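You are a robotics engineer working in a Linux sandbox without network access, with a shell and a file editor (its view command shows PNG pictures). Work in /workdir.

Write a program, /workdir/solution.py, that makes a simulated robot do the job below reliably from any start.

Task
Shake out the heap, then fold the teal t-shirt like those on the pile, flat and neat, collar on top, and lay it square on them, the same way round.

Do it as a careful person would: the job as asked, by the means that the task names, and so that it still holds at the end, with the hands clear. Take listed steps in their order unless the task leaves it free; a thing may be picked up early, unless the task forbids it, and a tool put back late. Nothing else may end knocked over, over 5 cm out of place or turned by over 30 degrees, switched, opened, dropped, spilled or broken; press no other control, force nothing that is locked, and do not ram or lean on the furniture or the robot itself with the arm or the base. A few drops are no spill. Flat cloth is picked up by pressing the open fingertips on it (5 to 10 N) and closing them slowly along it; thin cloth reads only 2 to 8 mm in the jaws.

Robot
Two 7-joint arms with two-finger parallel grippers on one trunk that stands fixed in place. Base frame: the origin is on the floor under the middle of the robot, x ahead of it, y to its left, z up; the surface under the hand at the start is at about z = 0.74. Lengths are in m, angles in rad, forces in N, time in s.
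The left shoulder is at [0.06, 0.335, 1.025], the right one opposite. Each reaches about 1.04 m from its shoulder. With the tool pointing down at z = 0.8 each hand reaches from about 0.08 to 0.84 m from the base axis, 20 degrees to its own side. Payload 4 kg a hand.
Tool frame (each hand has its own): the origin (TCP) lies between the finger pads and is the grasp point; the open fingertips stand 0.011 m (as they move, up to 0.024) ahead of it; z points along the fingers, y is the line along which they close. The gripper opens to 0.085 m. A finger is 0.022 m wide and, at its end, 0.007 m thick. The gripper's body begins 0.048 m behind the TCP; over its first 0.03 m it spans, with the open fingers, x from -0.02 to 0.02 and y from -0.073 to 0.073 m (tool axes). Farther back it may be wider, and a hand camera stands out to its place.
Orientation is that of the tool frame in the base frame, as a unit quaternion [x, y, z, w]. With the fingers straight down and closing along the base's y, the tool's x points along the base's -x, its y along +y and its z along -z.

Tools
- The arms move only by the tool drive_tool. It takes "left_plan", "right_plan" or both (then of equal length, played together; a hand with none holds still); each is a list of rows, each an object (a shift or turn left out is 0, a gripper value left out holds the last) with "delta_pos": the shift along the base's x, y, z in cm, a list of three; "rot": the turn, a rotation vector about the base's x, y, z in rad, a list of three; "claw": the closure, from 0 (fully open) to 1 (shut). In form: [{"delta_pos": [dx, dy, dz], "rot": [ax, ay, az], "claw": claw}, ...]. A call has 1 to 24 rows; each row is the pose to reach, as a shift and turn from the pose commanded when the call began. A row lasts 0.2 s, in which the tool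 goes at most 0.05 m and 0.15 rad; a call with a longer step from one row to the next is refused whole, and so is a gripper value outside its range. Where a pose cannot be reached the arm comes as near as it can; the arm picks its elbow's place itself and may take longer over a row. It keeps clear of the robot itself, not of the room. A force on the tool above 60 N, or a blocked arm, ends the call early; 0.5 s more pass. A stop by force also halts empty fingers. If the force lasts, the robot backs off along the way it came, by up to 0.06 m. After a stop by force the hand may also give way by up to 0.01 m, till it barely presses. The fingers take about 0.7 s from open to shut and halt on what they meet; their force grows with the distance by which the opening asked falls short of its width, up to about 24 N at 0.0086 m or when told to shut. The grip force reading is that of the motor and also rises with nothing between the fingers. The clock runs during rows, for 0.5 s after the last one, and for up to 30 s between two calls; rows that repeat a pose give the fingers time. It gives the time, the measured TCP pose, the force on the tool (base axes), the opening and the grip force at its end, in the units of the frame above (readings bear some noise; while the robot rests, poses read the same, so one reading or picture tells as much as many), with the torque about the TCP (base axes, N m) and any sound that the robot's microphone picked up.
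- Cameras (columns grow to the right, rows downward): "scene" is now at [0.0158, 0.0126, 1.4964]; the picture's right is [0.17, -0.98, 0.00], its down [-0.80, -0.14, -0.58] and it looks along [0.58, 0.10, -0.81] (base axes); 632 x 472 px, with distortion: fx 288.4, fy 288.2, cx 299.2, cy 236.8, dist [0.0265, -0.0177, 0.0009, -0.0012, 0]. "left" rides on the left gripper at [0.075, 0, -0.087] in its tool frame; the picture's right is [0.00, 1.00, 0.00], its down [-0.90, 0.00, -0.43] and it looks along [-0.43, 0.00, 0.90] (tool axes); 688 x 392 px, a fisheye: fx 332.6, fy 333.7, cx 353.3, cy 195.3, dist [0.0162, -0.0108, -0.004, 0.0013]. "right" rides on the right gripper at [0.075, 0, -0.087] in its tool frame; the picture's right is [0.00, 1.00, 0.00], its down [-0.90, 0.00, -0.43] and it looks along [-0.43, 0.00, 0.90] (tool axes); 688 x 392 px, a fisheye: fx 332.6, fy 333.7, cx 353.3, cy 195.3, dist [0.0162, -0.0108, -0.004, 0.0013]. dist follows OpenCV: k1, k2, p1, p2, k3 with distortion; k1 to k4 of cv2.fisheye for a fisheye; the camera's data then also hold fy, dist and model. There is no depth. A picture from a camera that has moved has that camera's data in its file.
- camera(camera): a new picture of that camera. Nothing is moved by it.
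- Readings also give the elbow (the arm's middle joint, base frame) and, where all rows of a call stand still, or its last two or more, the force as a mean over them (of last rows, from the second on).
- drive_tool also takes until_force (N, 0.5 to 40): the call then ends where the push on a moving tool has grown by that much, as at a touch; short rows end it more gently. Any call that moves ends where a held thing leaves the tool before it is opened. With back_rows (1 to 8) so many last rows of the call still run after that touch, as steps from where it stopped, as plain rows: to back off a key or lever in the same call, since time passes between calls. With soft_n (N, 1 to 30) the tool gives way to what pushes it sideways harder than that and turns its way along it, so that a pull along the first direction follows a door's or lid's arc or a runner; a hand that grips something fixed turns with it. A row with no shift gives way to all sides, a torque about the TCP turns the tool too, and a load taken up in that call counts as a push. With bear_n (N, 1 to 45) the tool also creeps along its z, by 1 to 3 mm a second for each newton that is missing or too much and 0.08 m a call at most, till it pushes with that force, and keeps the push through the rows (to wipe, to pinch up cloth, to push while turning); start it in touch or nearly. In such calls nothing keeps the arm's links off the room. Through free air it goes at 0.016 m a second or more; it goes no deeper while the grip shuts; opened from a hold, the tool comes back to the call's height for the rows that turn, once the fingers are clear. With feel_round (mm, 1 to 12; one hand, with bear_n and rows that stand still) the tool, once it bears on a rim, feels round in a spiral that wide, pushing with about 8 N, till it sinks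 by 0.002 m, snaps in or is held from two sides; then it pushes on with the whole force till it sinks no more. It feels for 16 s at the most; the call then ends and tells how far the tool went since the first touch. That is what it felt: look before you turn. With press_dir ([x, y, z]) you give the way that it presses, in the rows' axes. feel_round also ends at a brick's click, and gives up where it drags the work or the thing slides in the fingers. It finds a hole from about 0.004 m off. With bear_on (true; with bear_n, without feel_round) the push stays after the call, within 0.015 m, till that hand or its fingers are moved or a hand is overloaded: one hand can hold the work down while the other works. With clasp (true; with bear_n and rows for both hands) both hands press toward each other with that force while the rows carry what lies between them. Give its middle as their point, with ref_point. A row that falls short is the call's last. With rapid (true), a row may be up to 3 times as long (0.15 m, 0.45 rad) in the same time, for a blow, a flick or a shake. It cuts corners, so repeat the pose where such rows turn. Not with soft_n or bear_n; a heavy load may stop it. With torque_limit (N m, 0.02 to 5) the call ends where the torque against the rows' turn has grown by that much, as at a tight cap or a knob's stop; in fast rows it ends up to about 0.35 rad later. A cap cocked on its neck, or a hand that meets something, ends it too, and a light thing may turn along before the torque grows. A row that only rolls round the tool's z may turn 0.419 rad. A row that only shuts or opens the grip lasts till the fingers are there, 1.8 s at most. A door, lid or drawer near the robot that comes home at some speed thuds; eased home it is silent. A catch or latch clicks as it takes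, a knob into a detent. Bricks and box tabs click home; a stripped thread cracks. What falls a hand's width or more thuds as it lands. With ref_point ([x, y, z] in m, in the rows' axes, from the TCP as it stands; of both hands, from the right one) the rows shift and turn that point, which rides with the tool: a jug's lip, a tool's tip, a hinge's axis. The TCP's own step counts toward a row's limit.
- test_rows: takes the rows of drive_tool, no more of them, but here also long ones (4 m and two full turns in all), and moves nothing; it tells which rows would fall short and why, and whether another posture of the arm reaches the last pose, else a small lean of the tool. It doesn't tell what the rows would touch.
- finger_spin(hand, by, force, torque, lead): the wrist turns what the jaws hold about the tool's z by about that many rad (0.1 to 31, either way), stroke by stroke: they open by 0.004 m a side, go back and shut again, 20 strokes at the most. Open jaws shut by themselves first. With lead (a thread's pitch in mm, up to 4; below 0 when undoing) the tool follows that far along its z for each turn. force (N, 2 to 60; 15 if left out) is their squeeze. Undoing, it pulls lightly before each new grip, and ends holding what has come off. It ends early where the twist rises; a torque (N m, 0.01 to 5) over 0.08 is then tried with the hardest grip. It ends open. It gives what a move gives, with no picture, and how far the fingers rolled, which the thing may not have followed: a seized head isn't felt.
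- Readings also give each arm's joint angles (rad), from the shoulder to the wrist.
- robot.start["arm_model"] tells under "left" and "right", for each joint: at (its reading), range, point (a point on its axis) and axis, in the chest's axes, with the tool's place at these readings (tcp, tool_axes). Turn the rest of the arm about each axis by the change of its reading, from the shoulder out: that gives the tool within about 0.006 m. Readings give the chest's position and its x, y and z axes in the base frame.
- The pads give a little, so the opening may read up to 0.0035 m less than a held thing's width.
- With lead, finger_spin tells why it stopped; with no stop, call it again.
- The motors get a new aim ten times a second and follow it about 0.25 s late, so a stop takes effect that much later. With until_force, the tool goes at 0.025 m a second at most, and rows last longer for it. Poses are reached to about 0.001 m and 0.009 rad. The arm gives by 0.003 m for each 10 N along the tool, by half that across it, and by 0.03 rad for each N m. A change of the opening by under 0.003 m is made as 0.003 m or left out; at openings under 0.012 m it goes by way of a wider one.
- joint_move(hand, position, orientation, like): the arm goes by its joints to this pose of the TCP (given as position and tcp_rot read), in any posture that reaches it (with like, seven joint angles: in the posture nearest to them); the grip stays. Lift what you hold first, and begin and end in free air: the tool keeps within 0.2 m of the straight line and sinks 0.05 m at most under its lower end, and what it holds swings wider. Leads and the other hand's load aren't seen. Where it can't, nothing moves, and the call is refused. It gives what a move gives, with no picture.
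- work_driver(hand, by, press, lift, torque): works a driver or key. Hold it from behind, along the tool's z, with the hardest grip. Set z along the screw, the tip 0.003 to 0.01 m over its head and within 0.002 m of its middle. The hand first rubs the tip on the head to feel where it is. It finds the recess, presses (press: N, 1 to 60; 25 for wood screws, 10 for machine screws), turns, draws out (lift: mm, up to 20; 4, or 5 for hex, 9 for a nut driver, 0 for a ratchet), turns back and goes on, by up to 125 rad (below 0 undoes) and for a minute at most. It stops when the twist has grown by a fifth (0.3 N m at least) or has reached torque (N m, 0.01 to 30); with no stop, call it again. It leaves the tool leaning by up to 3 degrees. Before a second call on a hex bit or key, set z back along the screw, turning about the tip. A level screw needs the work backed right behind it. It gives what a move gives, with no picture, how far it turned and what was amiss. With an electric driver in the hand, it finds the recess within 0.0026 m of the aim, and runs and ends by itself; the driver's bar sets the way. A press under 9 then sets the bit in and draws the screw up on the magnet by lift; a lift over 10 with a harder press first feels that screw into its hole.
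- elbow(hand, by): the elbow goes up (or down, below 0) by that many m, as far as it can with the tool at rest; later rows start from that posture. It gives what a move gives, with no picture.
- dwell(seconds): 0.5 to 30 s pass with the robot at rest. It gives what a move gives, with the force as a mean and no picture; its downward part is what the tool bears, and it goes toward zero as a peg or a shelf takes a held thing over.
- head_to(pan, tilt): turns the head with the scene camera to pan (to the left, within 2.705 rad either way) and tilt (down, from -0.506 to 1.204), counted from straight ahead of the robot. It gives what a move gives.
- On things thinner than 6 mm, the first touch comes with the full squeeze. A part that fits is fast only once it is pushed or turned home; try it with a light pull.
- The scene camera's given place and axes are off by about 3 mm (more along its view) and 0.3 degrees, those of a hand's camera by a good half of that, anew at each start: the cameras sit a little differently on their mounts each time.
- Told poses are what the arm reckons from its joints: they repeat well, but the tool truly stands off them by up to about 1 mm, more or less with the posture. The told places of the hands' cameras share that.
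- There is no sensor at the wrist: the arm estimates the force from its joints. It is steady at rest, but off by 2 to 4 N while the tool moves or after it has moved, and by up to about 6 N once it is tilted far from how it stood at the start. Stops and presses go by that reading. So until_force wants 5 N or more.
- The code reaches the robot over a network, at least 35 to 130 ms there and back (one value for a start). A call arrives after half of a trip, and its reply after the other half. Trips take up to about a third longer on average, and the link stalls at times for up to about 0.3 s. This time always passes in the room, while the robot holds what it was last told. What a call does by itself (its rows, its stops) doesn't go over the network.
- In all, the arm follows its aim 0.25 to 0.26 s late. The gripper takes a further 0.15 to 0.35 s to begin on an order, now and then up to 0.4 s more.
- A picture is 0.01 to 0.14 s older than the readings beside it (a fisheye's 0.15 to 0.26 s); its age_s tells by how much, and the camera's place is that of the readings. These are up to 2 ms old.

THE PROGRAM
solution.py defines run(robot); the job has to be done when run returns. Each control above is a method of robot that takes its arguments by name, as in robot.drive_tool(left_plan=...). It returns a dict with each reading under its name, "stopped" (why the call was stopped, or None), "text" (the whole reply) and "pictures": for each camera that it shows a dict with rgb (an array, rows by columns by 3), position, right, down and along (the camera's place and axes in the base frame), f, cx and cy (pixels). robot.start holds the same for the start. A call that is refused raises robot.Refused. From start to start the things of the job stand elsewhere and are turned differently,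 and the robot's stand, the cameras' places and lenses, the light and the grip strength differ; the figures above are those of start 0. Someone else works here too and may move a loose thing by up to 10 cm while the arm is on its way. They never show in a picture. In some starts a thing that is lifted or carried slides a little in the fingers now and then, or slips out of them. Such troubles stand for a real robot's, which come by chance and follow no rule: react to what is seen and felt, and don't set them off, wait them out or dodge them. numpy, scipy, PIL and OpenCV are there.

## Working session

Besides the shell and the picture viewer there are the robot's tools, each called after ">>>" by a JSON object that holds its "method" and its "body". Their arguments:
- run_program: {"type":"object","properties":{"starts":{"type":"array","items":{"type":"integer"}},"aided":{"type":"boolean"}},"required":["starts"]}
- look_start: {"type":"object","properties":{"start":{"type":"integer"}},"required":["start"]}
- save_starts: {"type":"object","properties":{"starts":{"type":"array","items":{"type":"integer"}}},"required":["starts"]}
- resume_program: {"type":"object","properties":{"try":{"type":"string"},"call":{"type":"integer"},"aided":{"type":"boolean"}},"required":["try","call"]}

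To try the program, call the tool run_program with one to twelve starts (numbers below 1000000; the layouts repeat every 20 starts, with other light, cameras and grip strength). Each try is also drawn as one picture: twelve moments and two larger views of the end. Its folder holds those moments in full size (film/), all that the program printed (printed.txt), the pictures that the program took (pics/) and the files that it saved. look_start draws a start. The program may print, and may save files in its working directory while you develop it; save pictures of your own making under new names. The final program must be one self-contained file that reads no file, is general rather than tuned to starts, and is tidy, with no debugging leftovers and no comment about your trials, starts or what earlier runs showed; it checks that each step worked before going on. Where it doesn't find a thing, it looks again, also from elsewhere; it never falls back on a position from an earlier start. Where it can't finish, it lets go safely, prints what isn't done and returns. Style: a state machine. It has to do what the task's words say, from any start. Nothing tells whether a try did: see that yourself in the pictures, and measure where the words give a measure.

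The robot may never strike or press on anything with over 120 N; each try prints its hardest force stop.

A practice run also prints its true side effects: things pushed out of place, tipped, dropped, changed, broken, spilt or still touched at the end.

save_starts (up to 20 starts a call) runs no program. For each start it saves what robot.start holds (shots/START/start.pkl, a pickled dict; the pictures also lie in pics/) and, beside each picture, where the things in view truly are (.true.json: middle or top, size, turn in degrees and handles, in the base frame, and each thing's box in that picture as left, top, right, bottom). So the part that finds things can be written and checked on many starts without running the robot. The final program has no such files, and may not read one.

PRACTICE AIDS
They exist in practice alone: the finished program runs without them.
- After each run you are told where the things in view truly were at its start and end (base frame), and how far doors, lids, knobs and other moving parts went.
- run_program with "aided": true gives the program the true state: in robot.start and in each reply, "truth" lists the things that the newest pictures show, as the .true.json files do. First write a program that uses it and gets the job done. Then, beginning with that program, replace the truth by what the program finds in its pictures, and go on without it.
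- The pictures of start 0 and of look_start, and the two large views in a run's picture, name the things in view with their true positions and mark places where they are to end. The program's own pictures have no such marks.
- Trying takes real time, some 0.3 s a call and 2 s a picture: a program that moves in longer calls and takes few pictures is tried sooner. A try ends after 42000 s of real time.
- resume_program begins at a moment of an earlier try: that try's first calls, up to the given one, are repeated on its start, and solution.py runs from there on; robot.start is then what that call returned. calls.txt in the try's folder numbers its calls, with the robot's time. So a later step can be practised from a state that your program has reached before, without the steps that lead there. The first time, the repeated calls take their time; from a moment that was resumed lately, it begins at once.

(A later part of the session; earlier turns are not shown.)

```bash
cd /workdir && sed -n 900,1290p solution.py
```

```text
    """The frame nearest to the handy one in which the flat shirt has room all round."""
    room = ndimage.distance_transform_edt(free) * RES
    rim = np.linspace(PATTERN, np.roll(PATTERN, 1, 0), 8).reshape(-1, 2)
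    wanted = np.where(rim[:, 0] < 0.05, 0.028, 0.045)

    def cost(frame):
        cramped = np.maximum(wanted - sample(room, frame.place(rim), 1), 0).max()
        return 4 * cramped + np.linalg.norm(frame.origin - HANDY.origin) + 0.3 * abs(frame.angle - HANDY.angle)

    shifts = np.arange(-0.06, 0.061, 0.01)
    return min((Frame(HANDY.origin + shift, HANDY.angle + turn) for shift in itertools.product(shifts, shifts)
                for turn in (-0.1, -0.05, 0, 0.05, 0.1)), key=cost)


class Job:
    """The state machine. Each state is a method that returns the next state."""

    def __init__(self, robot):
        self.arms = Folder(robot)
        self.pile = None
        self.place = None                     # where the shirt is folded
        self.sight = self.mask = None         # the newest look at the shirt, and its silhouette there
        self.lie = self.frame = None
        self.on_pile = False
        self.shaken = False
        self.folds = {}
        self.let_go_at = []                   # where the shirt's ends were last laid down
        self.layings = 0
        self.troubles = []
        self.setbacks = 0                     # troubles since the last step with the shirt that went through

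    # ------------------------------------------------------------ looking

    def look_over(self, x, y):
        self.arms.part()
        return self.arms.look_from({hand: np.array([x, y + 0.13 * SIDE[hand], EYE_Z]) for hand in HANDS})

    def look_at_pile(self, middle):
        """The picture from straight above, and the height of the print that lies on top (or None)."""
        self.arms.aim_cameras({hand: np.array([0.6, 0.13 * SIDE[hand], EYE_Z - 0.1]) for hand in HANDS})
        eye = np.r_[middle - (0.02, 0), TABLE_Z + 0.38]
        pictures = self.arms.look_from({"right": eye, "left": eye + (-0.04, 0.26, 0.04)})
        return pictures[0], print_height(pictures, middle)

    def measure_pile(self, middle):
        """Tells whether the pile stands near this place."""
        picture, top = self.look_at_pile(middle)
        sight = top and Sight([picture], top)
        pile = sight and print_frame(sight, middle) and folded_shirt(sight)
        self.pile = pile or self.pile
        return bool(pile)

    def pile_has_moved(self):
        footprint = self.pile.footprint()
        bare = self.sight.everywhere([view.masks["bare"] for view in self.sight.views])
        return area(footprint & morph(bare, cv2.MORPH_OPEN, 0.004)) > 0.1 * area(footprint)

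    def follow_pile(self):
        """A glance of the scene camera while the hands are full. Tells whether the pile has been moved."""
        frame = print_frame(Sight([self.arms.picture("scene")], self.pile.top), self.pile.middle())
        if not frame or np.linalg.norm(frame.place(PRINT_BODY) - self.pile.frame.place(PRINT_BODY)) < 0.025:
            return False
        self.pile = self.pile._replace(frame=frame)
        return True

    def see_shirt(self, pictures):
        """Finds the shirt on the table and tells whether all of it is in view."""
        self.sight, self.on_pile = Sight(pictures, TABLE_Z + 0.004 + 0.002 * len(self.folds)), False
        parts = blobs(self.sight.cloth & ~grow(self.pile.footprint(), 0.016), 0.008)
        self.mask = ndimage.binary_fill_holes(parts[0]) if parts else None
        return bool(parts) and not (grow(self.mask, 0.006) & ~self.sight.seen).any()

    def find_shirt(self):
        pictures = []
        for x, y in ((0.45, 0.08), (0.66, 0.02), (0.38, 0.2)):
            pictures += self.look_over(x, y)
            if self.see_shirt(pictures):
                return

    def ready_to_fold(self):
        """Whether the shirt lies face down at its place with the folds made so far; finds its frame."""
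        self.frame = align(self.mask, folded_shape(**self.folds), (self.frame if self.folds else self.place).angle)
        in_place = (np.linalg.norm(self.frame.origin - self.place.origin) < 0.04
                    and abs(wrap(self.frame.angle - self.place.angle)) < 0.15)
        return ((self.folds or in_place) and area(self.sight.anywhere("orange") & self.mask) < 0.0003
                and lies_flat(self.mask, self.frame, self.folds))

    def hem_is_free(self):
        """Whether both corners of the hem lie alone, and far enough apart for a hand at each."""
        apart = np.linalg.norm(np.subtract(*self.lie.place(HEM_CORNERS)))
        return apart > 0.2 and all(self.lie.depth(corner) < 0.005 for corner in HEM_CORNERS)

    def free_tips(self):
        """The pointed ends of the shirt that lie on the table, clear of the pile."""
        beside_pile = grow(self.pile.footprint(), 0.04)
        return [tip[:2] for tip in flat_tips(self.sight, self.mask) if not sample(beside_pile, tip[0])[0]]

    def open_ends(self):
        """Pairs of ends of a recognised shirt that lie alone; held by these, it hangs with its hem free."""
        def end(point, way):
            outward = self.lie.direction(point, way)
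            tip = snap(self.mask, self.lie.place(point), outward)
            return (tip, outward) if tip is not None and self.lie.depth(point) < 0.005 else None

        sleeves = [end(tip, (0.1, np.sign(tip[1]))) for tip in SLEEVE_TIPS]
        hem = [end(corner, (1, np.sign(corner[1]))) for corner in HEM_CORNERS]
        return [pair for pair in (sleeves, *zip(sleeves, hem)) if all(pair)]

    def far_ends(self):
        """Pairs of tips, the farthest apart first, but not the pair that was last held."""
        def new(tip):
            return all(np.linalg.norm(tip[0] - place) > 0.05 for place in self.let_go_at)

        pairs = [pair for pair in itertools.combinations(self.free_tips(), 2) if any(map(new, pair))]
        return sorted(pairs, key=lambda pair: -np.linalg.norm(pair[0][0] - pair[1][0]))

    # ------------------------------------------------------------ moves that several states share

    def grasp(self, grips, clear=0.025):
        """Pinches the cloth, unless a look from close by shows that it has been moved."""
        self.arms.hover(grips, clear)
        view = View(self.arms.picture(next(iter(grips))), self.sight.z)
        inner = morph(self.mask, cv2.MORPH_ERODE, 0.008)
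        if area(inner & view.masks["bare"]) > 0.001 + 0.15 * area(inner & view.masks["teal"]):
            raise Trouble("the shirt has been moved")
        self.arms.pinch(grips)

    def trail_sideways(self, hold):
        """Lays the shirt down across the robot's front, where either hand can take either end of it."""
        end, way = np.array([max(0.28 + hold.span / 2, 0.46), 0.24]), np.array([0.0, 1.0])
        start = end - 0.40 * way
        self.arms.move(hold.ways(*((start + (WORK_MIDDLE - start) * (1 - share), TABLE_Z + HANG - 0.03 * share,
                                    -share * np.pi / 2) for share in np.linspace(0, 1, 5)[1:])))
        self.arms.trail(hold, end, -np.pi / 2, way, HANG - 0.03, 0.40, last=(0, -0.45))
        self.let_go_at = [pose.xy for pose in self.arms.poses().values()]

    def trail_alone(self, hand):
        """Draws the shirt that one hand holds out in a line across the robot's front."""
        self.arms.park(HANDS[1 - HANDS.index(hand)])
        hold, top, way = Hold(0.0, {hand: 0.0}), TABLE_Z + 0.47, np.array([0.0, SIDE[hand]])
        end, lean = np.array([0.43, 0.06]) + 0.2 * way, (0.3, 0.3)
        self.arms.move(hold.ways((self.arms.pose(hand).xy, TABLE_Z + 0.3), (WORK_MIDDLE, top, 0.0, lean),
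                                 (end - 0.42 * way, top, 0.0, lean)))
        self.arms.trail(hold, end, 0.0, way, 0.44, 0.42, first=lean)
        self.folds, self.let_go_at = {}, []

    # ------------------------------------------------------------ states

    def survey(self):
        """Finds and measures the pile."""
        self.arms.go_home()
        self.place = None
        pictures = self.look_over(0.44, 0.03)
        for x, y in ((0.66, 0.0), (0.55, -0.12), (0.6, 0.22)):
            pictures = pictures[-2:] + self.look_over(x, y)
            pile = folded_shirt(Sight(pictures, TABLE_Z + 0.035))
            if pile and self.measure_pile(pile.middle()):
                return State.EXAMINE
        raise Trouble("the pile is nowhere to be seen")

    def examine(self):
        """Looks how the shirt lies and picks the next step."""
        self.find_shirt()
        if self.pile_has_moved():
            return State.SURVEY
        if self.mask is None:
            return State.CHECK
        if self.place is None:
            bare = morph(self.sight.anywhere("bare"), cv2.MORPH_OPEN, 0.01)
            self.place = folding_place((bare | grow(self.mask, 0.02) | ~self.sight.seen) & ~self.pile.footprint())
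        if self.setbacks > 2:
            return State.DRAW_OUT
        go_on = self.shaken and self.setbacks < 2
        while self.folds and not self.ready_to_fold():
            self.folds.popitem()
        if self.folds or (go_on and self.ready_to_fold()):
            return NEXT_FOLD[len(self.folds)]
        self.lie = recognise(self.mask)
        if self.lie.match < 0.85:
            self.lie = None
        elif go_on and self.hem_is_free():
            return State.LAY_OUT
        return State.SHAKE_OUT

    def draw_out(self):
        """One hand takes the shirt by an end, or else from above, and draws it out over the table."""
        tips = [] if self.on_pile or self.setbacks > 3 else self.free_tips()
        if tips:
            point, outward = max(tips, key=lambda tip: np.linalg.norm(tip[0] - centroid(self.mask)))
            grip = tip_grip(point, outward, 0.0)
        else:
            thickness = ndimage.distance_transform_edt(self.mask)
            point = GRID[np.unravel_index(thickness.argmax(), CELLS)] + 0.02 * heading(2.4 * len(self.troubles))
            grip = Grip(Pose(point, (self.pile.top if self.on_pile else TABLE_Z) + 0.025, 0.0, gap=0.05), point)
        hand, other = HANDS if point[1] > WORK_MIDDLE[1] else HANDS[::-1]
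        self.arms.park(other)
        self.grasp({hand: grip}, clear=0.1)
        self.trail_alone(hand)
        return State.EXAMINE

    def shake_out(self):
        """Lifts the shirt by two ends, pulls it taut, shakes it and trails it onto the table."""
        pairs = self.open_ends() if self.lie else []
        if not pairs:
            self.see_shirt(self.sight.pictures + self.look_over(0.66, 0.02))
            pairs = [] if self.mask is None else self.far_ends()
        if not pairs or np.linalg.norm(pairs[0][0][0] - pairs[0][1][0]) < 0.18:
            return State.EXAMINE if self.mask is None else State.DRAW_OUT
        ends = dict(zip(HANDS, sorted(pairs[0], key=lambda tip: -tip[0][1])))
        self.grasp({hand: tip_grip(*tip, 0.9 * SIDE[hand]) for hand, tip in ends.items()}, clear=0.1)
        now = self.arms.poses()
        left, right = now["left"].xy, now["right"].xy
        hold, top = Hold(np.linalg.norm(left - right), CAMERAS_OUT), TABLE_Z + HANG
        halfway = hold.poses((left + right) / 4 + WORK_MIDDLE / 2, TABLE_Z + 0.2, facing_of(left, right) / 2)
        self.arms.move(in_turn({hand: pose.but(z=pose.z + 0.05) for hand, pose in now.items()},
                               {hand: pose.but(turn=(now[hand].turn + CAMERAS_OUT[hand]) / 2)
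                                for hand, pose in halfway.items()}, hold.poses(WORK_MIDDLE, top)))
        hold = self.arms.stretch(hold, WORK_MIDDLE, top, most=0.49)
        self.arms.shake(hold, WORK_MIDDLE, top)
        self.shaken = True
        self.trail_sideways(hold)
        return State.EXAMINE

    def lay_out(self):
        """Takes the hem by its corners and lays the shirt out face down, collar toward the robot."""
        ends = []
        for corner in HEM_CORNERS:
            down, out = (self.lie.direction(corner, way) for way in ((1, 0), (0, np.sign(corner[1]))))
            point = snap(self.mask, self.lie.place(corner), down + out)
            if point is None:
                self.lie = None
                return State.SHAKE_OUT
            ends.append((point, down, out))
        if face_up(self.sight, self.mask, self.lie):
            ends.reverse()
        right_way = abs(facing_of(ends[0][0], ends[1][0])) < np.radians(110)
        if not right_way:
            ends.reverse()
        facing = facing_of(ends[0][0], ends[1][0])
        grips, turns = {}, {}
        for hand, (point, down, out) in zip(HANDS, ends):
            grips[hand] = upright_grip(point - 0.009 * out, -down, 0.5 * SIDE[hand] if abs(facing) < 0.7 else 0.0)
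            turns[hand] = CAMERAS_OUT[hand] * np.sign(heading(grips[hand].start.turn) @ out)
        self.grasp(grips)
        hold, top = Hold(0.27, turns), TABLE_Z + HANG
        middle = (grips["left"].end + grips["right"].end) / 2
        goal = self.place.angle if right_way else 0.0
        self.arms.move(hold.ways((middle, TABLE_Z + 0.08, facing), (middle, TABLE_Z + 0.18, (facing + goal) / 2),
                                 (WORK_MIDDLE, top, goal)))
        if not right_way:
            self.trail_sideways(hold)
            return State.EXAMINE
        way, end = heading(goal), self.place.place((LENGTH - 0.016, 0))
        run = (end[0] - 0.205) / way[0]
        self.arms.move(hold.ways((end - (run - 0.1) * way, top, goal, (-0.15, -0.15)),
                                 (end - run * way, top, goal, (-0.25, -0.25))))
        self.arms.move(hold.ways((end - run * way, TABLE_Z + 0.34, goal, (-0.25, -0.25))))
        self.arms.trail(hold, end, goal, way, 0.34, run, first=(-0.2, -0.2))
        return State.EXAMINE

    def fold_side(self):
        """Folds one side in, by its sleeve and its corner of the hem."""
        name = "right" if self.folds else "left"
        frame, side, half = self.frame, SIDE[name], self.pile.width / 2 - 0.001
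        out = side * axes(frame.angle)[1]
        hem = edge(self.mask, frame, (1, 0), *sorted((0.09 * side, 0.13 * side)))
        corner = frame.place((hem - 0.012, side * edge(self.mask, frame, (0, side), hem - 0.035, hem - 0.01)))
        sleeve = snap(self.mask, frame.place((0.1, 0.2 * side)), out, 0.06)
        if sleeve is None:
            raise Trouble("a sleeve is hidden")
        grips = {"left": upright_grip(corner, -out, 0.0), "right": upright_grip(sleeve - 0.003 * out, -out, 0.0)}
        creases = {"left": half + 0.001 - TAPER, "right": half + 0.001}
        self.grasp(grips)
        self.folds[name] = half
        self.arms.fold_over({hand: frame.place(frame.local(grip.end) * (1, -1) + (0, 2 * side * creases[hand]))
                             for hand, grip in grips.items()}, TABLE_Z + 0.014, lean=0.3)
        return State.EXAMINE

    def fold_hem(self):
        """Folds the hem up to the shoulders."""
        frame, across = self.frame, {hand: SIDE[hand] * PACKAGE_SPAN / 2 for hand in HANDS}
        hem = edge(self.mask, frame, (1, 0), -0.07, 0.07)
        self.grasp({hand: upright_grip(frame.place((hem, across[hand])), -heading(frame.angle), CAMERAS_OUT[hand],
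                                       TABLE_Z + 0.008) for hand in HANDS})
        self.folds["length"] = self.pile.length + 0.004
        self.arms.fold_over({hand: frame.place((0.034, across[hand])) for hand in HANDS}, TABLE_Z + 0.022, lean=0.0)
        return State.EXAMINE

    def stacking_way(self):
        """The hold, facing and two ends of the way on which the package is trailed onto the pile.

        The right hand rolls as far as the wall demands, and the left one far enough to leave it room.
        """
        facing = wrap(self.pile.frame.angle - np.pi)
        ends = self.pile.frame.place([(-0.015, 0), (self.pile.length - 0.014, 0)])
        for roll in np.arange(0, 0.47, 0.02):
            hold = Hold(PACKAGE_SPAN, CAMERAS_OUT, (max(0.54, roll + 0.1), roll))
            poses = [hold.poses(*self.arms.station(hold, end, self.pile.top + height, facing, 0.3))["right"]
                     for end in ends for height in (0.16, PACKAGE_HANG)]
            if all(min(pose.eye()[1] - 0.062, pose.behind(WRIST)[1] - 0.07) > WALL_Y for pose in poses):
                break
        return hold, facing, *ends

    def stack(self):
        """Lifts the package by its folded end and trails it onto the pile, which turns it print up."""
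        if not self.measure_pile(self.pile.middle()):
            return State.SURVEY
        arms, frame, top, high = self.arms, self.frame, self.pile.top, self.pile.top + PACKAGE_HANG
        hold, facing, start, end = self.stacking_way()
        fold = frame.place((edge(self.mask, frame, (1, 0), -0.05, 0.05), 0))
        self.grasp({hand: edge_grip(pose, -heading(frame.angle), depth=0.025)
                    for hand, pose in hold.poses(fold, TABLE_Z + 0.02, frame.angle, (-0.1, -0.1)).items()})
        arms.move(hold.ways((frame.place((0.14, 0)), TABLE_Z + 0.1, frame.angle),
                            (frame.place((0.1, 0)), high, frame.angle)))
        arms.move(hold.ways(*(arms.station(hold, point, high, facing) for point in (self.pile.middle(), start))))
        if self.follow_pile():
            hold, facing, start, end = self.stacking_way()
            arms.move(hold.ways(arms.station(hold, start, high, facing)))
        back = -heading(facing)
        arms.move(hold.ways(arms.station(hold, start, top + 0.16, facing)))
        arms.move(hold.ways(arms.station(hold, start + 0.05 * back, top + 0.135, facing, 0.2),
                            arms.station(hold, end - 0.06 * back, top + 0.048, facing, 0.3),
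                            arms.station(hold, end, top + 0.02, facing, 0.3)))
        arms.release(HANDS, back)
        self.layings += 1
        return State.CHECK

    def check(self):
        """Looks whether the shirt lies smooth and square on the pile, print up; if not, it is done anew."""
        pile = self.pile
        picture, top = self.look_at_pile(pile.middle())
        self.sight = Sight([picture], pile.top + 0.015)
        parts = [part for part in blobs(self.sight.cloth, 0.02) if (part & pile.footprint()).any()]
        if not parts:
            return State.SURVEY
        self.mask, self.on_pile = parts[0], True
        untouched = top is not None and abs(top - pile.top) < 0.007
        if untouched or area(self.mask & ~grow(pile.footprint(), 0.016)) > 0.015:
            return State.EXAMINE
        frame = top and print_frame(Sight([picture], top), pile.middle())
        if frame and len(self.folds) == 3:
            offset = np.abs(pile.frame.local(frame.place(PRINT_BODY + (0.006, 0))) - PRINT_BODY).max()
            turn = abs(wrap(frame.angle - pile.frame.angle))
            if offset < 0.018 and turn < 0.16 and pile.overhang(self.mask) < 0.02:
                return State.DONE
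        return State.DRAW_OUT if self.layings < MOST_LAYINGS else State.GIVE_UP

    def put_down(self):
        """Lays down whatever the hands still hold, and opens them."""
        lifted = [hand for hand in HANDS if hand in self.arms.holding and self.arms.pose(hand).z > TABLE_Z + 0.1]
        self.arms.release([hand for hand in HANDS if hand not in lifted[-1:]])
        if lifted:
            self.trail_alone(lifted[-1])

    def recover(self):
        self.put_down()
        return State.EXAMINE if self.pile else State.SURVEY

    def give_up(self):
        """Says what isn't done, lets go and lifts the hands clear."""
        stages = ("shaken out", "folded", "laid neat and square on the pile")
        undone = stages[0 if not self.shaken else 1 if len(self.folds) < 3 else 2:]
        reason = self.troubles[-1] if len(self.troubles) >= MOST_TROUBLES else "trying again didn't help"
        print(f"Not done: the shirt isn't {' nor '.join(undone)} ({reason}).")
        for step in (self.put_down, lambda: self.arms.release(HANDS), lambda: self.look_over(0.45, 0.08)):
            try:
                step()
            except Trouble as trouble:
                print(f"While letting go: {trouble}.")
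        return State.DONE

    def run(self):
        state, steps = State.SURVEY, 0
        while state is not State.DONE:
            steps += 1
            if len(self.troubles) >= MOST_TROUBLES or (steps > MOST_STEPS and state is not State.CHECK):
                state = State.GIVE_UP
            try:
                last, state = state, getattr(self, state.name.lower())()
                if last in HANDLING and state not in HANDLING:
                    self.setbacks = 0
            except Trouble as trouble:
                self.troubles.append(str(trouble))
                self.setbacks += 1
                state = State.RECOVER


def run(robot):
    Job(robot).run()
```

```bash
cd /workdir && cat dev/judge.py; ls runs/014_start205; cat runs/014_start205/printed.txt | head -20; ls runs/014_start205/film
```

```text
import sys,glob,json
exec(open('/workdir/dev/lib.py').read())
P=json.load(open('/workdir/dev/piles.json'))
ims=[]
for r in sys.argv[1:]:
    n=int(r.split('start')[1]); x,y,a=P[str(n%20)]
    fr=Frame(np.array([x,y])+0.0995*heading(a),a+np.pi); pile=Pile(fr,0.18,0.199,0.781)
    pics=[load_pic(sorted(glob.glob(f'/workdir/runs/{r}/pics/*_{c}.png'))[-1]) for c in ('right','left')]
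    s=Sight(pics[:1],0.797); m=[b for b in blobs(s.cloth,0.02) if (b&pile.footprint()).any()][0]
    L=fr.local(GRID[m])-(0.0995,0); lo,hi=L.min(0),L.max(0)
    (c,wh,ang)=cv2.minAreaRect((GRID[m]*1000).astype(np.float32))
    core=morph(m,cv2.MORPH_OPEN,0.025); k=np.array([[edge(m,fr,w,*b)] for w,b in (((-1,0),(-.07,.07)),((1,0),(-.07,.07)),((0,-1),(.03,.17)),((0,1),(.03,.17)))])[:,0]
    Q=fr.local(GRID[m]); stick=max((-Q[:,0]).max()-k[0],Q[:,0].max()-k[1],(-Q[:,1]).max()-k[2],Q[:,1].max()-k[3])
    top=print_height(pics,np.array([x,y])); pf=top and print_frame(Sight(pics[:1],top),np.array([x,y]))
    t='size %.1f x %.1f edges %s\nout %.1f fill %.2f turn %.0f'%(100*(hi-lo)[1],100*(hi-lo)[0],np.round(100*np.r_[-lo-(0.0995,0.09),hi-(0.0995,0.09)],1),100*stick,area(m)/(wh[0]*wh[1]*1e-6),np.degrees(wrap(pf.angle-fr.angle)) if pf else np.nan)
    print(r,t.replace('\n',' '))
    rect=fr.place([(0,-.09),(0,.09),(.199,.09),(.199,-.09)])
    ims.append(show(s.views[0].rgb,polys=[rect],box=(x-0.16,x+0.16,y-0.16,y+0.16),text=r+'\n'+t))
    px=project(pics[1],np.array([[x,y,0.78]]))[0].astype(int); im=np.pad(pics[1]['rgb'],((100,100),(100,100),(0,0)))[px[1]+20:px[1]+180,px[0]+20:px[0]+180]
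    ims.append(cv2.resize(im,(320,320),interpolation=cv2.INTER_CUBIC))
sheet(ims,6)
calls.txt
film
film.png
pics
printed.txt
solution.py
00_0s.png
01_18s.png
02_39s.png
03_58s.png
04_74s.png
05_93s.png
06_110s.png
07_129s.png
08_150s.png
09_171s.png
10_193s.png
11_203s.png
```

View /workdir/pics/a.png

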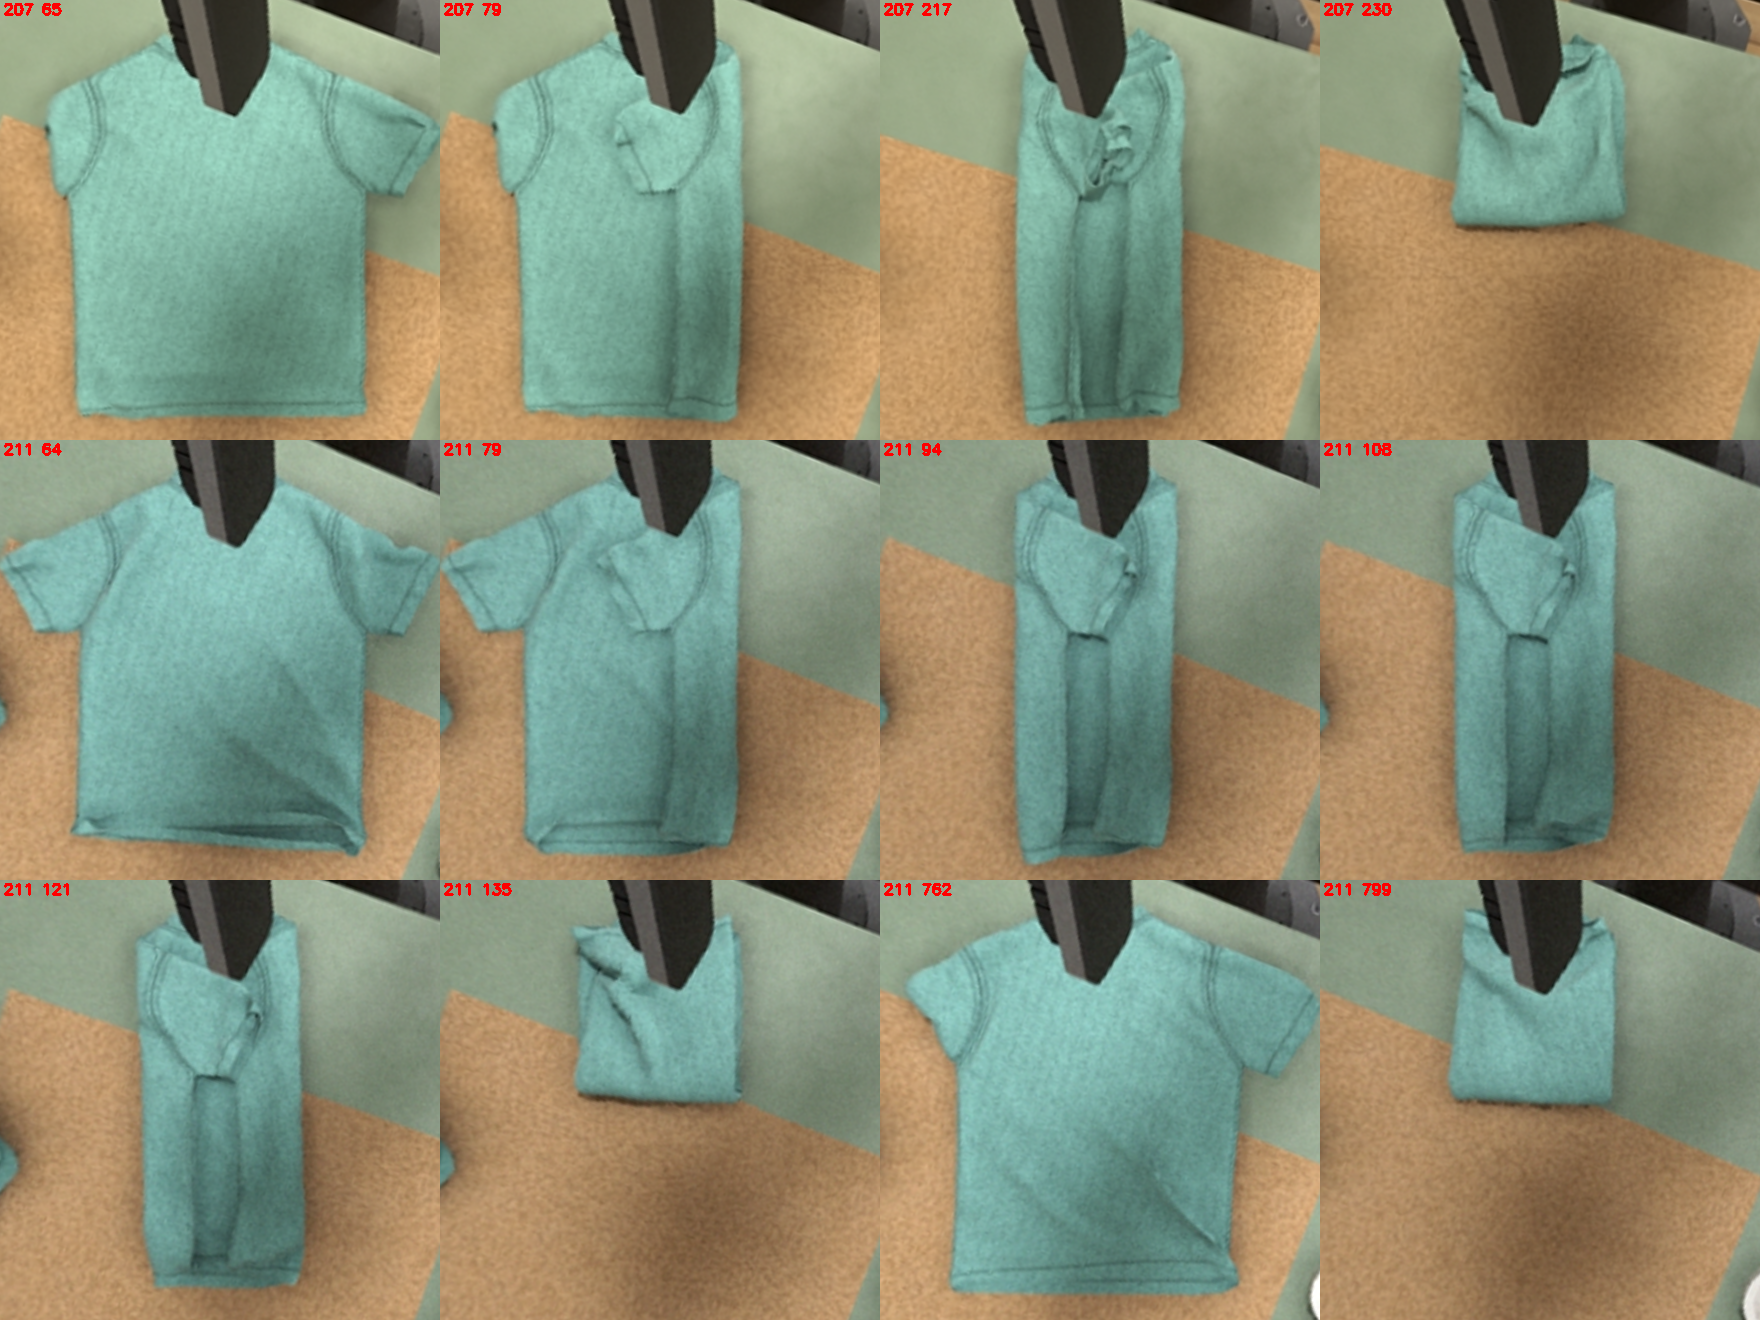

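```bash
cd /workdir && cat /tmp/d5.py; cat dev/lib.py; cat /tmp/c6.py; cat /tmp/p1.py; cat dev/tail.py; cat dev/x4.py; nproc
```

```text
import sys,glob,json
exec(open('/workdir/dev/lib.py').read())
P=json.load(open('/workdir/dev/piles.json'))
def look(r,n,folds):
    x,y,a=P[str(int(r.split('start')[1])%20)]; pile=Pile(Frame(np.array([x,y])+0.094*heading(a),a+np.pi),0.168,0.188,0.781)
    s=Sight([load_pic(f'/workdir/runs/{r}/pics/{n:03d}_left.png'),load_pic(f'/workdir/runs/{r}/pics/{n+1:03d}_right.png')],TABLE_Z+0.004+0.002*len(folds))
    m=ndimage.binary_fill_holes(blobs(s.cloth&~grow(pile.footprint(),0.016),0.008)[0]); fr=align(m,folded_shape(**folds),0.35)
    return s,m,fr
def straight(rgb,frame,u0,u1,w,st=0.001):
    g=np.stack(np.meshgrid(np.arange(u0,u1,st),np.arange(-w,w,st),indexing='ij'),-1)
    c=((frame.place(g)-ORIGIN)/RES).astype(np.float32)
    return cv2.remap(rgb,c[...,1],c[...,0],cv2.INTER_CUBIC)
F=[{},{'left':0.083},{'left':0.083,'right':0.083},{'left':0.083,'right':0.083,'length':0.192}]
if __name__=='__main__':
  ims=[]
  for r,n,k in (('014_start207',65,0),('014_start207',79,1),('014_start207',217,2),('014_start207',230,3),('014_start211',64,0),('014_start211',79,1),('014_start211',94,2),('014_start211',108,2),('014_start211',121,2),('014_start211',135,3),('014_start211',762,0),('014_start211',799,3)):
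    s,m,fr=look(r,n,F[k]); L=fr.local(GRID[m])
    print(r,n,'match %.3f'%fr.match,'reach',L.min(0),L.max(0),'flat',lies_flat(m,fr,F[k]),'len %.3f'%(edge(m,fr,(1,0),-.06,.06)+edge(m,fr,(-1,0),-.06,.06)))
    im=straight(s.views[0].rgb,fr,-0.03,0.41,0.22); cv2.putText(im,'%s %d'%(r[-3:],n),(3,14),0,0.5,(255,0,0),2); ims.append(im)
  sheet(ims,4)
import sys,glob; sys.path.insert(0,'/workdir/dev')
from geo import load_pic,save
for _f in sorted(glob.glob('/workdir/src/[0-7]*.py')): exec(compile(open(_f).read(),_f,'exec'))
np.set_printoptions(precision=3,suppress=True,linewidth=180)
def show(rgb,masks=(),polys=(),pts=(),box=(0.22,0.88,-0.45,0.42),sc=1.0,text=''):
    im=cv2.resize(rgb,None,fx=2,fy=2,interpolation=cv2.INTER_CUBIC)
    cols=[(255,0,0),(0,0,255),(255,0,255),(255,255,0),(0,0,0),(255,255,255)]
    px=lambda P:np.round((np.asarray(P)-ORIGIN)[...,::-1]/RES*2+0.5).astype(np.int32)
    for k,m in enumerate(masks):
        c,_=cv2.findContours(cv2.resize(m.astype(np.uint8),None,fx=2,fy=2,interpolation=cv2.INTER_NEAREST),cv2.RETR_LIST,cv2.CHAIN_APPROX_NONE); cv2.drawContours(im,c,-1,cols[k%6],1)
    for k,p in enumerate(polys):
        if len(p): cv2.polylines(im,[px(p)],True,cols[(k+len(masks))%6],1)
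    for p in pts: cv2.circle(im,tuple(int(v) for v in px(p)),4,(255,0,0),-1)
    a=px([box[0],box[2]]); b=px([box[1],box[3]])
    im=np.ascontiguousarray(im[a[1]:b[1],a[0]:b[0]][::-1,::-1])
    if sc!=1: im=cv2.resize(im,None,fx=sc,fy=sc,interpolation=cv2.INTER_AREA if sc<1 else cv2.INTER_CUBIC)
    for k,t in enumerate(text.split('\n')): cv2.putText(im,t,(3,13+14*k),0,0.42,(255,255,255),3); cv2.putText(im,t,(3,13+14*k),0,0.42,(0,0,0),1)
    return im
def sheet(ims,cols,out='/workdir/pics/a.png'):
    H=max(i.shape[0] for i in ims); W=max(i.shape[1] for i in ims)
    S=np.zeros((H*((len(ims)+cols-1)//cols),W*cols,3),np.uint8)
    for k,im in enumerate(ims): S[k//cols*H:k//cols*H+im.shape[0],k%cols*W:k%cols*W+im.shape[1]]=im
    save(out,S)
def blend(s):
    w=np.array([v.seen*(1e-3+np.exp(-np.linalg.norm(GRID-v.eye[:2],axis=-1)**2/0.01)) for v in s.views])[...,None]
    return ((w*np.array([v.rgb for v in s.views])).sum(0)/(w.sum(0)+1e-9)).astype(np.uint8)

_lp=load_pic
def load_pic(f):
    p=_lp(f)
    if p['model']=='fisheye' and 'tool_rot' not in p:
        C=np.array([p['right'],p['down'],p['along']]).T; T=np.array([[0,1,0],[-0.9018,0,-0.4321],[-0.4321,0,0.9018]]).T
        R=Rotation.from_matrix(C@T.T); p['tool_rot']=R.as_quat(); p['tool_position']=p['position']-R.apply([0.075,0,-0.087])
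    try: p['table']=table_colour(p)
    except Trouble: p['table']=np.array([0.12,-0.17,5.0])
    return p
import sys,glob
exec(open('/workdir/dev/lib.py').read())
r=sys.argv[1]; lo,hi=int(sys.argv[2]),int(sys.argv[3])
fs=[f for f in sorted(glob.glob(f'/workdir/runs/{r}/pics/*.png')) if lo<=int(f.split('/')[-1].split('_')[0])<=hi]
T={int(l.split()[0]):l.split()[1] for l in open(f'/workdir/runs/{r}/calls.txt')}
ims=[]
for a,b in zip(fs,fs[1:]):
    na,nb=(int(f.split('/')[-1].split('_')[0]) for f in (a,b))
    if nb!=na+1 or 'scene' in a+b: continue
    p,q=load_pic(a),load_pic(b)
    if min(p['position'][2],q['position'][2])<1.1 or p['position'][0]>0.6 and p['position'][2]>1.2: continue
    s=Sight([p,q] if 'left' in a else [p],0.745 if 'left' in a else 0.8)
    ims.append(show(blend(s),box=(0.22,0.86,-0.45,0.42),sc=0.36,text='%d t=%s'%(na,T.get(na))))
sheet(ims,int(sys.argv[4]))
def sub(f, a, b):
    s=open(f).read(); assert s.count(a)==1, (f, a, s.count(a)); open(f,'w').write(s.replace(a,b))
def between(f, a, b, new):
    s=open(f).read(); i=s.index(a); j=s.index(b,i); open(f,'w').write(s[:i]+new+s[j:])
V,M,C,J=['/workdir/src/'+n for n in ('10_view.py','30_motion.py','40_cloth.py','50_job.py')]


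# ================================================================ development tail
import os, re, time, pickle, traceback
np.set_printoptions(precision=3, suppress=True, linewidth=220)
T0 = time.time()
def log(*a):
    with open('log.txt', 'a') as f: print(*a, file=f)
def startno():
    return int(re.search(r'start(\d+)', os.getcwd()).group(1))
class Spy:
    def __init__(s, robot): s.r = robot; s.start = robot.start; s.Refused = robot.Refused; s.n = 0; s.tr = None
    def __getattr__(s, name):
        def call(**kw):
            rep = getattr(s.r, name)(**kw)
            if name != 'camera':
                s.n += 1
                who = [f.name for f in traceback.extract_stack() if f.name not in ('call', 'drive', 'move', '<module>')][-1]
                log('#%d %s/%s t=%.1f' % (s.n, who, name[:5], rep['time']), *['%s p%s F%s o%.4f g%.0f ey%.2f j7 %.1f' % (h[0].upper(), np.array(rep[h+'_position']), np.round(rep[h+'_force']), rep[h+'_opening'], rep[h+'_gripper_force'], rep[h+'_elbow'][1], rep[h+'_joint angles'][6]) for h in HANDS], 'real %.0f' % (time.time() - T0))
                if rep['stopped']: log('   !! stopped', rep['stopped'][:150])
                for l in rep['text'].split('\n'):
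                    if any(k in l for k in ('short', 'leant', 'sound', 'heard', 'posture')): log('   !!', l[:200])
            for t in rep.get('truth', []) or []:
                if isinstance(t, dict) and t['name'].startswith('teal'):
                    line = '    truth own %s neck %s top %s open %s centre %s corners %s' % tuple(t.get(k) for k in ('own_corners', 'neck', 'top_z', 'lies_open', 'centre', 'corners'))
                    if line != s.tr: log(line); s.tr = line
            return rep
        return call
def snapshot(job, tag):
    if job.sight is None: return log('== %s' % tag, job.pile)
    job.count = getattr(job, 'count', 0) + 1
    keep = {k: getattr(job, k) for k in ('pile', 'place', 'frame', 'shaken', 'folds')}
    log('== %s' % tag, keep, 'lie', None if job.lie is None else (job.lie.values, round(job.lie.match, 3)))
    pickle.dump({'pictures': job.sight.pictures, 'mask': job.mask, 'frame': None if job.frame is None else tuple(job.frame), 'lie': None if job.lie is None else job.lie.values, 'tag': tag,
                 'pile': job.pile and (tuple(job.pile.frame), *job.pile[1:]), 'place': job.place and tuple(job.place), 'folds': dict(job.folds), 'z': job.sight.z}, open('s%02d.pkl' % job.count, 'wb'))
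def traced(name):
    inner = getattr(Job, name)
    def outer(self):
        try:
            out = inner(self); log('-> ', out.name); return out
        except Trouble as e:
            log('TROUBLE in', name, e); raise
        finally:
            snapshot(self, 'after ' + name)
    setattr(Job, name, outer)
def trace():
    for st in State:
        if hasattr(Job, st.name.lower()): traced(st.name.lower())
def watch(*names):
    for name in names:
        def wrap_(inner):
            def outer(self, *a, **k):
                out = inner(self, *a, **k); self.robot.camera(camera='scene'); return out
            return outer
        setattr(Folder, name, wrap_(getattr(Folder, name)))
TAPER = 0.012 * ((startno() // 20) % 2 == 0)
MOST_LAYINGS = 1
def side_views(job):
    arms, pile = job.arms, job.pile
    m = pile.middle()
    try:
        arms.move({'left': [Pose(np.array([0.5, 0.15]), 1.0, 0.0, gap=OPEN)]})
        p = Pose(m - (0.14, -0.02), pile.top + 0.04, 0.0, np.array([max(0.45, (m[0] - 0.5) * 3), 0]), OPEN)
        arms.move({'right': [p.but(z=p.z + 0.1, lean=p.lean / 2), p]}); arms.picture('right')
        arms.move({'right': [p.but(z=p.z + 0.1, lean=p.lean / 2), p.but(xy=np.array([0.33, -0.32]), z=p.z + 0.15, lean=p.lean * 0)]})
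        d = unit((0.3, -1))
        p = Pose(m - 0.15 * d, pile.top + 0.04, bearing(d), d * 1.05, OPEN)
        arms.move({'left': [p.but(z=p.z + 0.1, lean=p.lean / 2), p]}); arms.picture('left')
    except Trouble as e:
        log('side view', e)
_print_frame = print_frame
def print_frame(sight, near):
    f = _print_frame(sight, near); log('   print_frame', f, 'z %.3f' % sight.z); return f
def run(robot):
    trace(); log('taper', TAPER)
    job = Job(Spy(robot))
    try:
        job.run()
        log('troubles', job.troubles)
        if job.pile and job.mask is not None: log('overhang', job.pile.overhang(job.mask))
        side_views(job)
    except Exception:
        log(traceback.format_exc())
2
```

```bash
cd /workdir && python dev/judge.py $(ls runs | grep ^014_) && for r in runs/014_*; do echo $r $(tail -1 $r/calls.txt | cut -c1-40); done
```

```text
014_start200 size 18.8 x 20.1 edges [ 0.8  0.4 -0.6  0.4] out 1.0 fill 0.88 turn -3
014_start204 size 17.4 x 20.1 edges [ 0.4 -0.1 -0.2 -0.5] out 0.8 fill 0.93 turn -3
014_start205 size 17.8 x 19.7 edges [-0.5 -0.6  0.4  0.4] out 0.7 fill 0.91 turn 1
014_start207 size 18.5 x 19.7 edges [-0.4 -0.6  0.2  1.1] out 0.9 fill 0.91 turn -3
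014_start208 size 19.4 x 20.2 edges [ 0.4  0.4 -0.2  0.9] out 1.1 fill 0.89 turn -6
014_start209 size 18.6 x 20.5 edges [-0.1  0.   0.7  0.6] out 1.0 fill 0.88 turn -4
014_start211 size 16.8 x 20.2 edges [ 0.  -0.2  0.2 -1. ] out 0.9 fill 0.91 turn -3
014_start212 size 18.7 x 20.5 edges [ 0.6 -0.3  0.   1. ] out 1.2 fill 0.87 turn -6
014_start213 size 17.7 x 19.9 edges [-0.  -0.2  0.  -0.1] out 0.7 fill 0.93 turn 0
014_start214 size 18.3 x 19.6 edges [-0.8 -0.2  0.5  0.4] out 0.7 fill 0.89 turn -2
014_start216 size 17.5 x 20.5 edges [-0.2 -0.1  0.8 -0.3] out 1.0 fill 0.91 turn 2
014_start218 size 19.0 x 19.7 edges [-0.1  0.3 -0.1  0.7] out 1.2 fill 0.84 turn 2
runs/014_start200 111 205.3 s camera
runs/014_start204 109 197.3 s camera
runs/014_start205 109 203.4 s camera
runs/014_start207 217 467.4 s camera
runs/014_start208 109 212.9 s camera
runs/014_start209 111 207.0 s camera
runs/014_start211 764 1441.0 s camera
runs/014_start212 110 206.0 s camera
runs/014_start213 110 211.7 s camera
runs/014_start214 109 219.7 s camera
runs/014_start216 109 220.8 s camera
runs/014_start218 110 222.7 s camera
```

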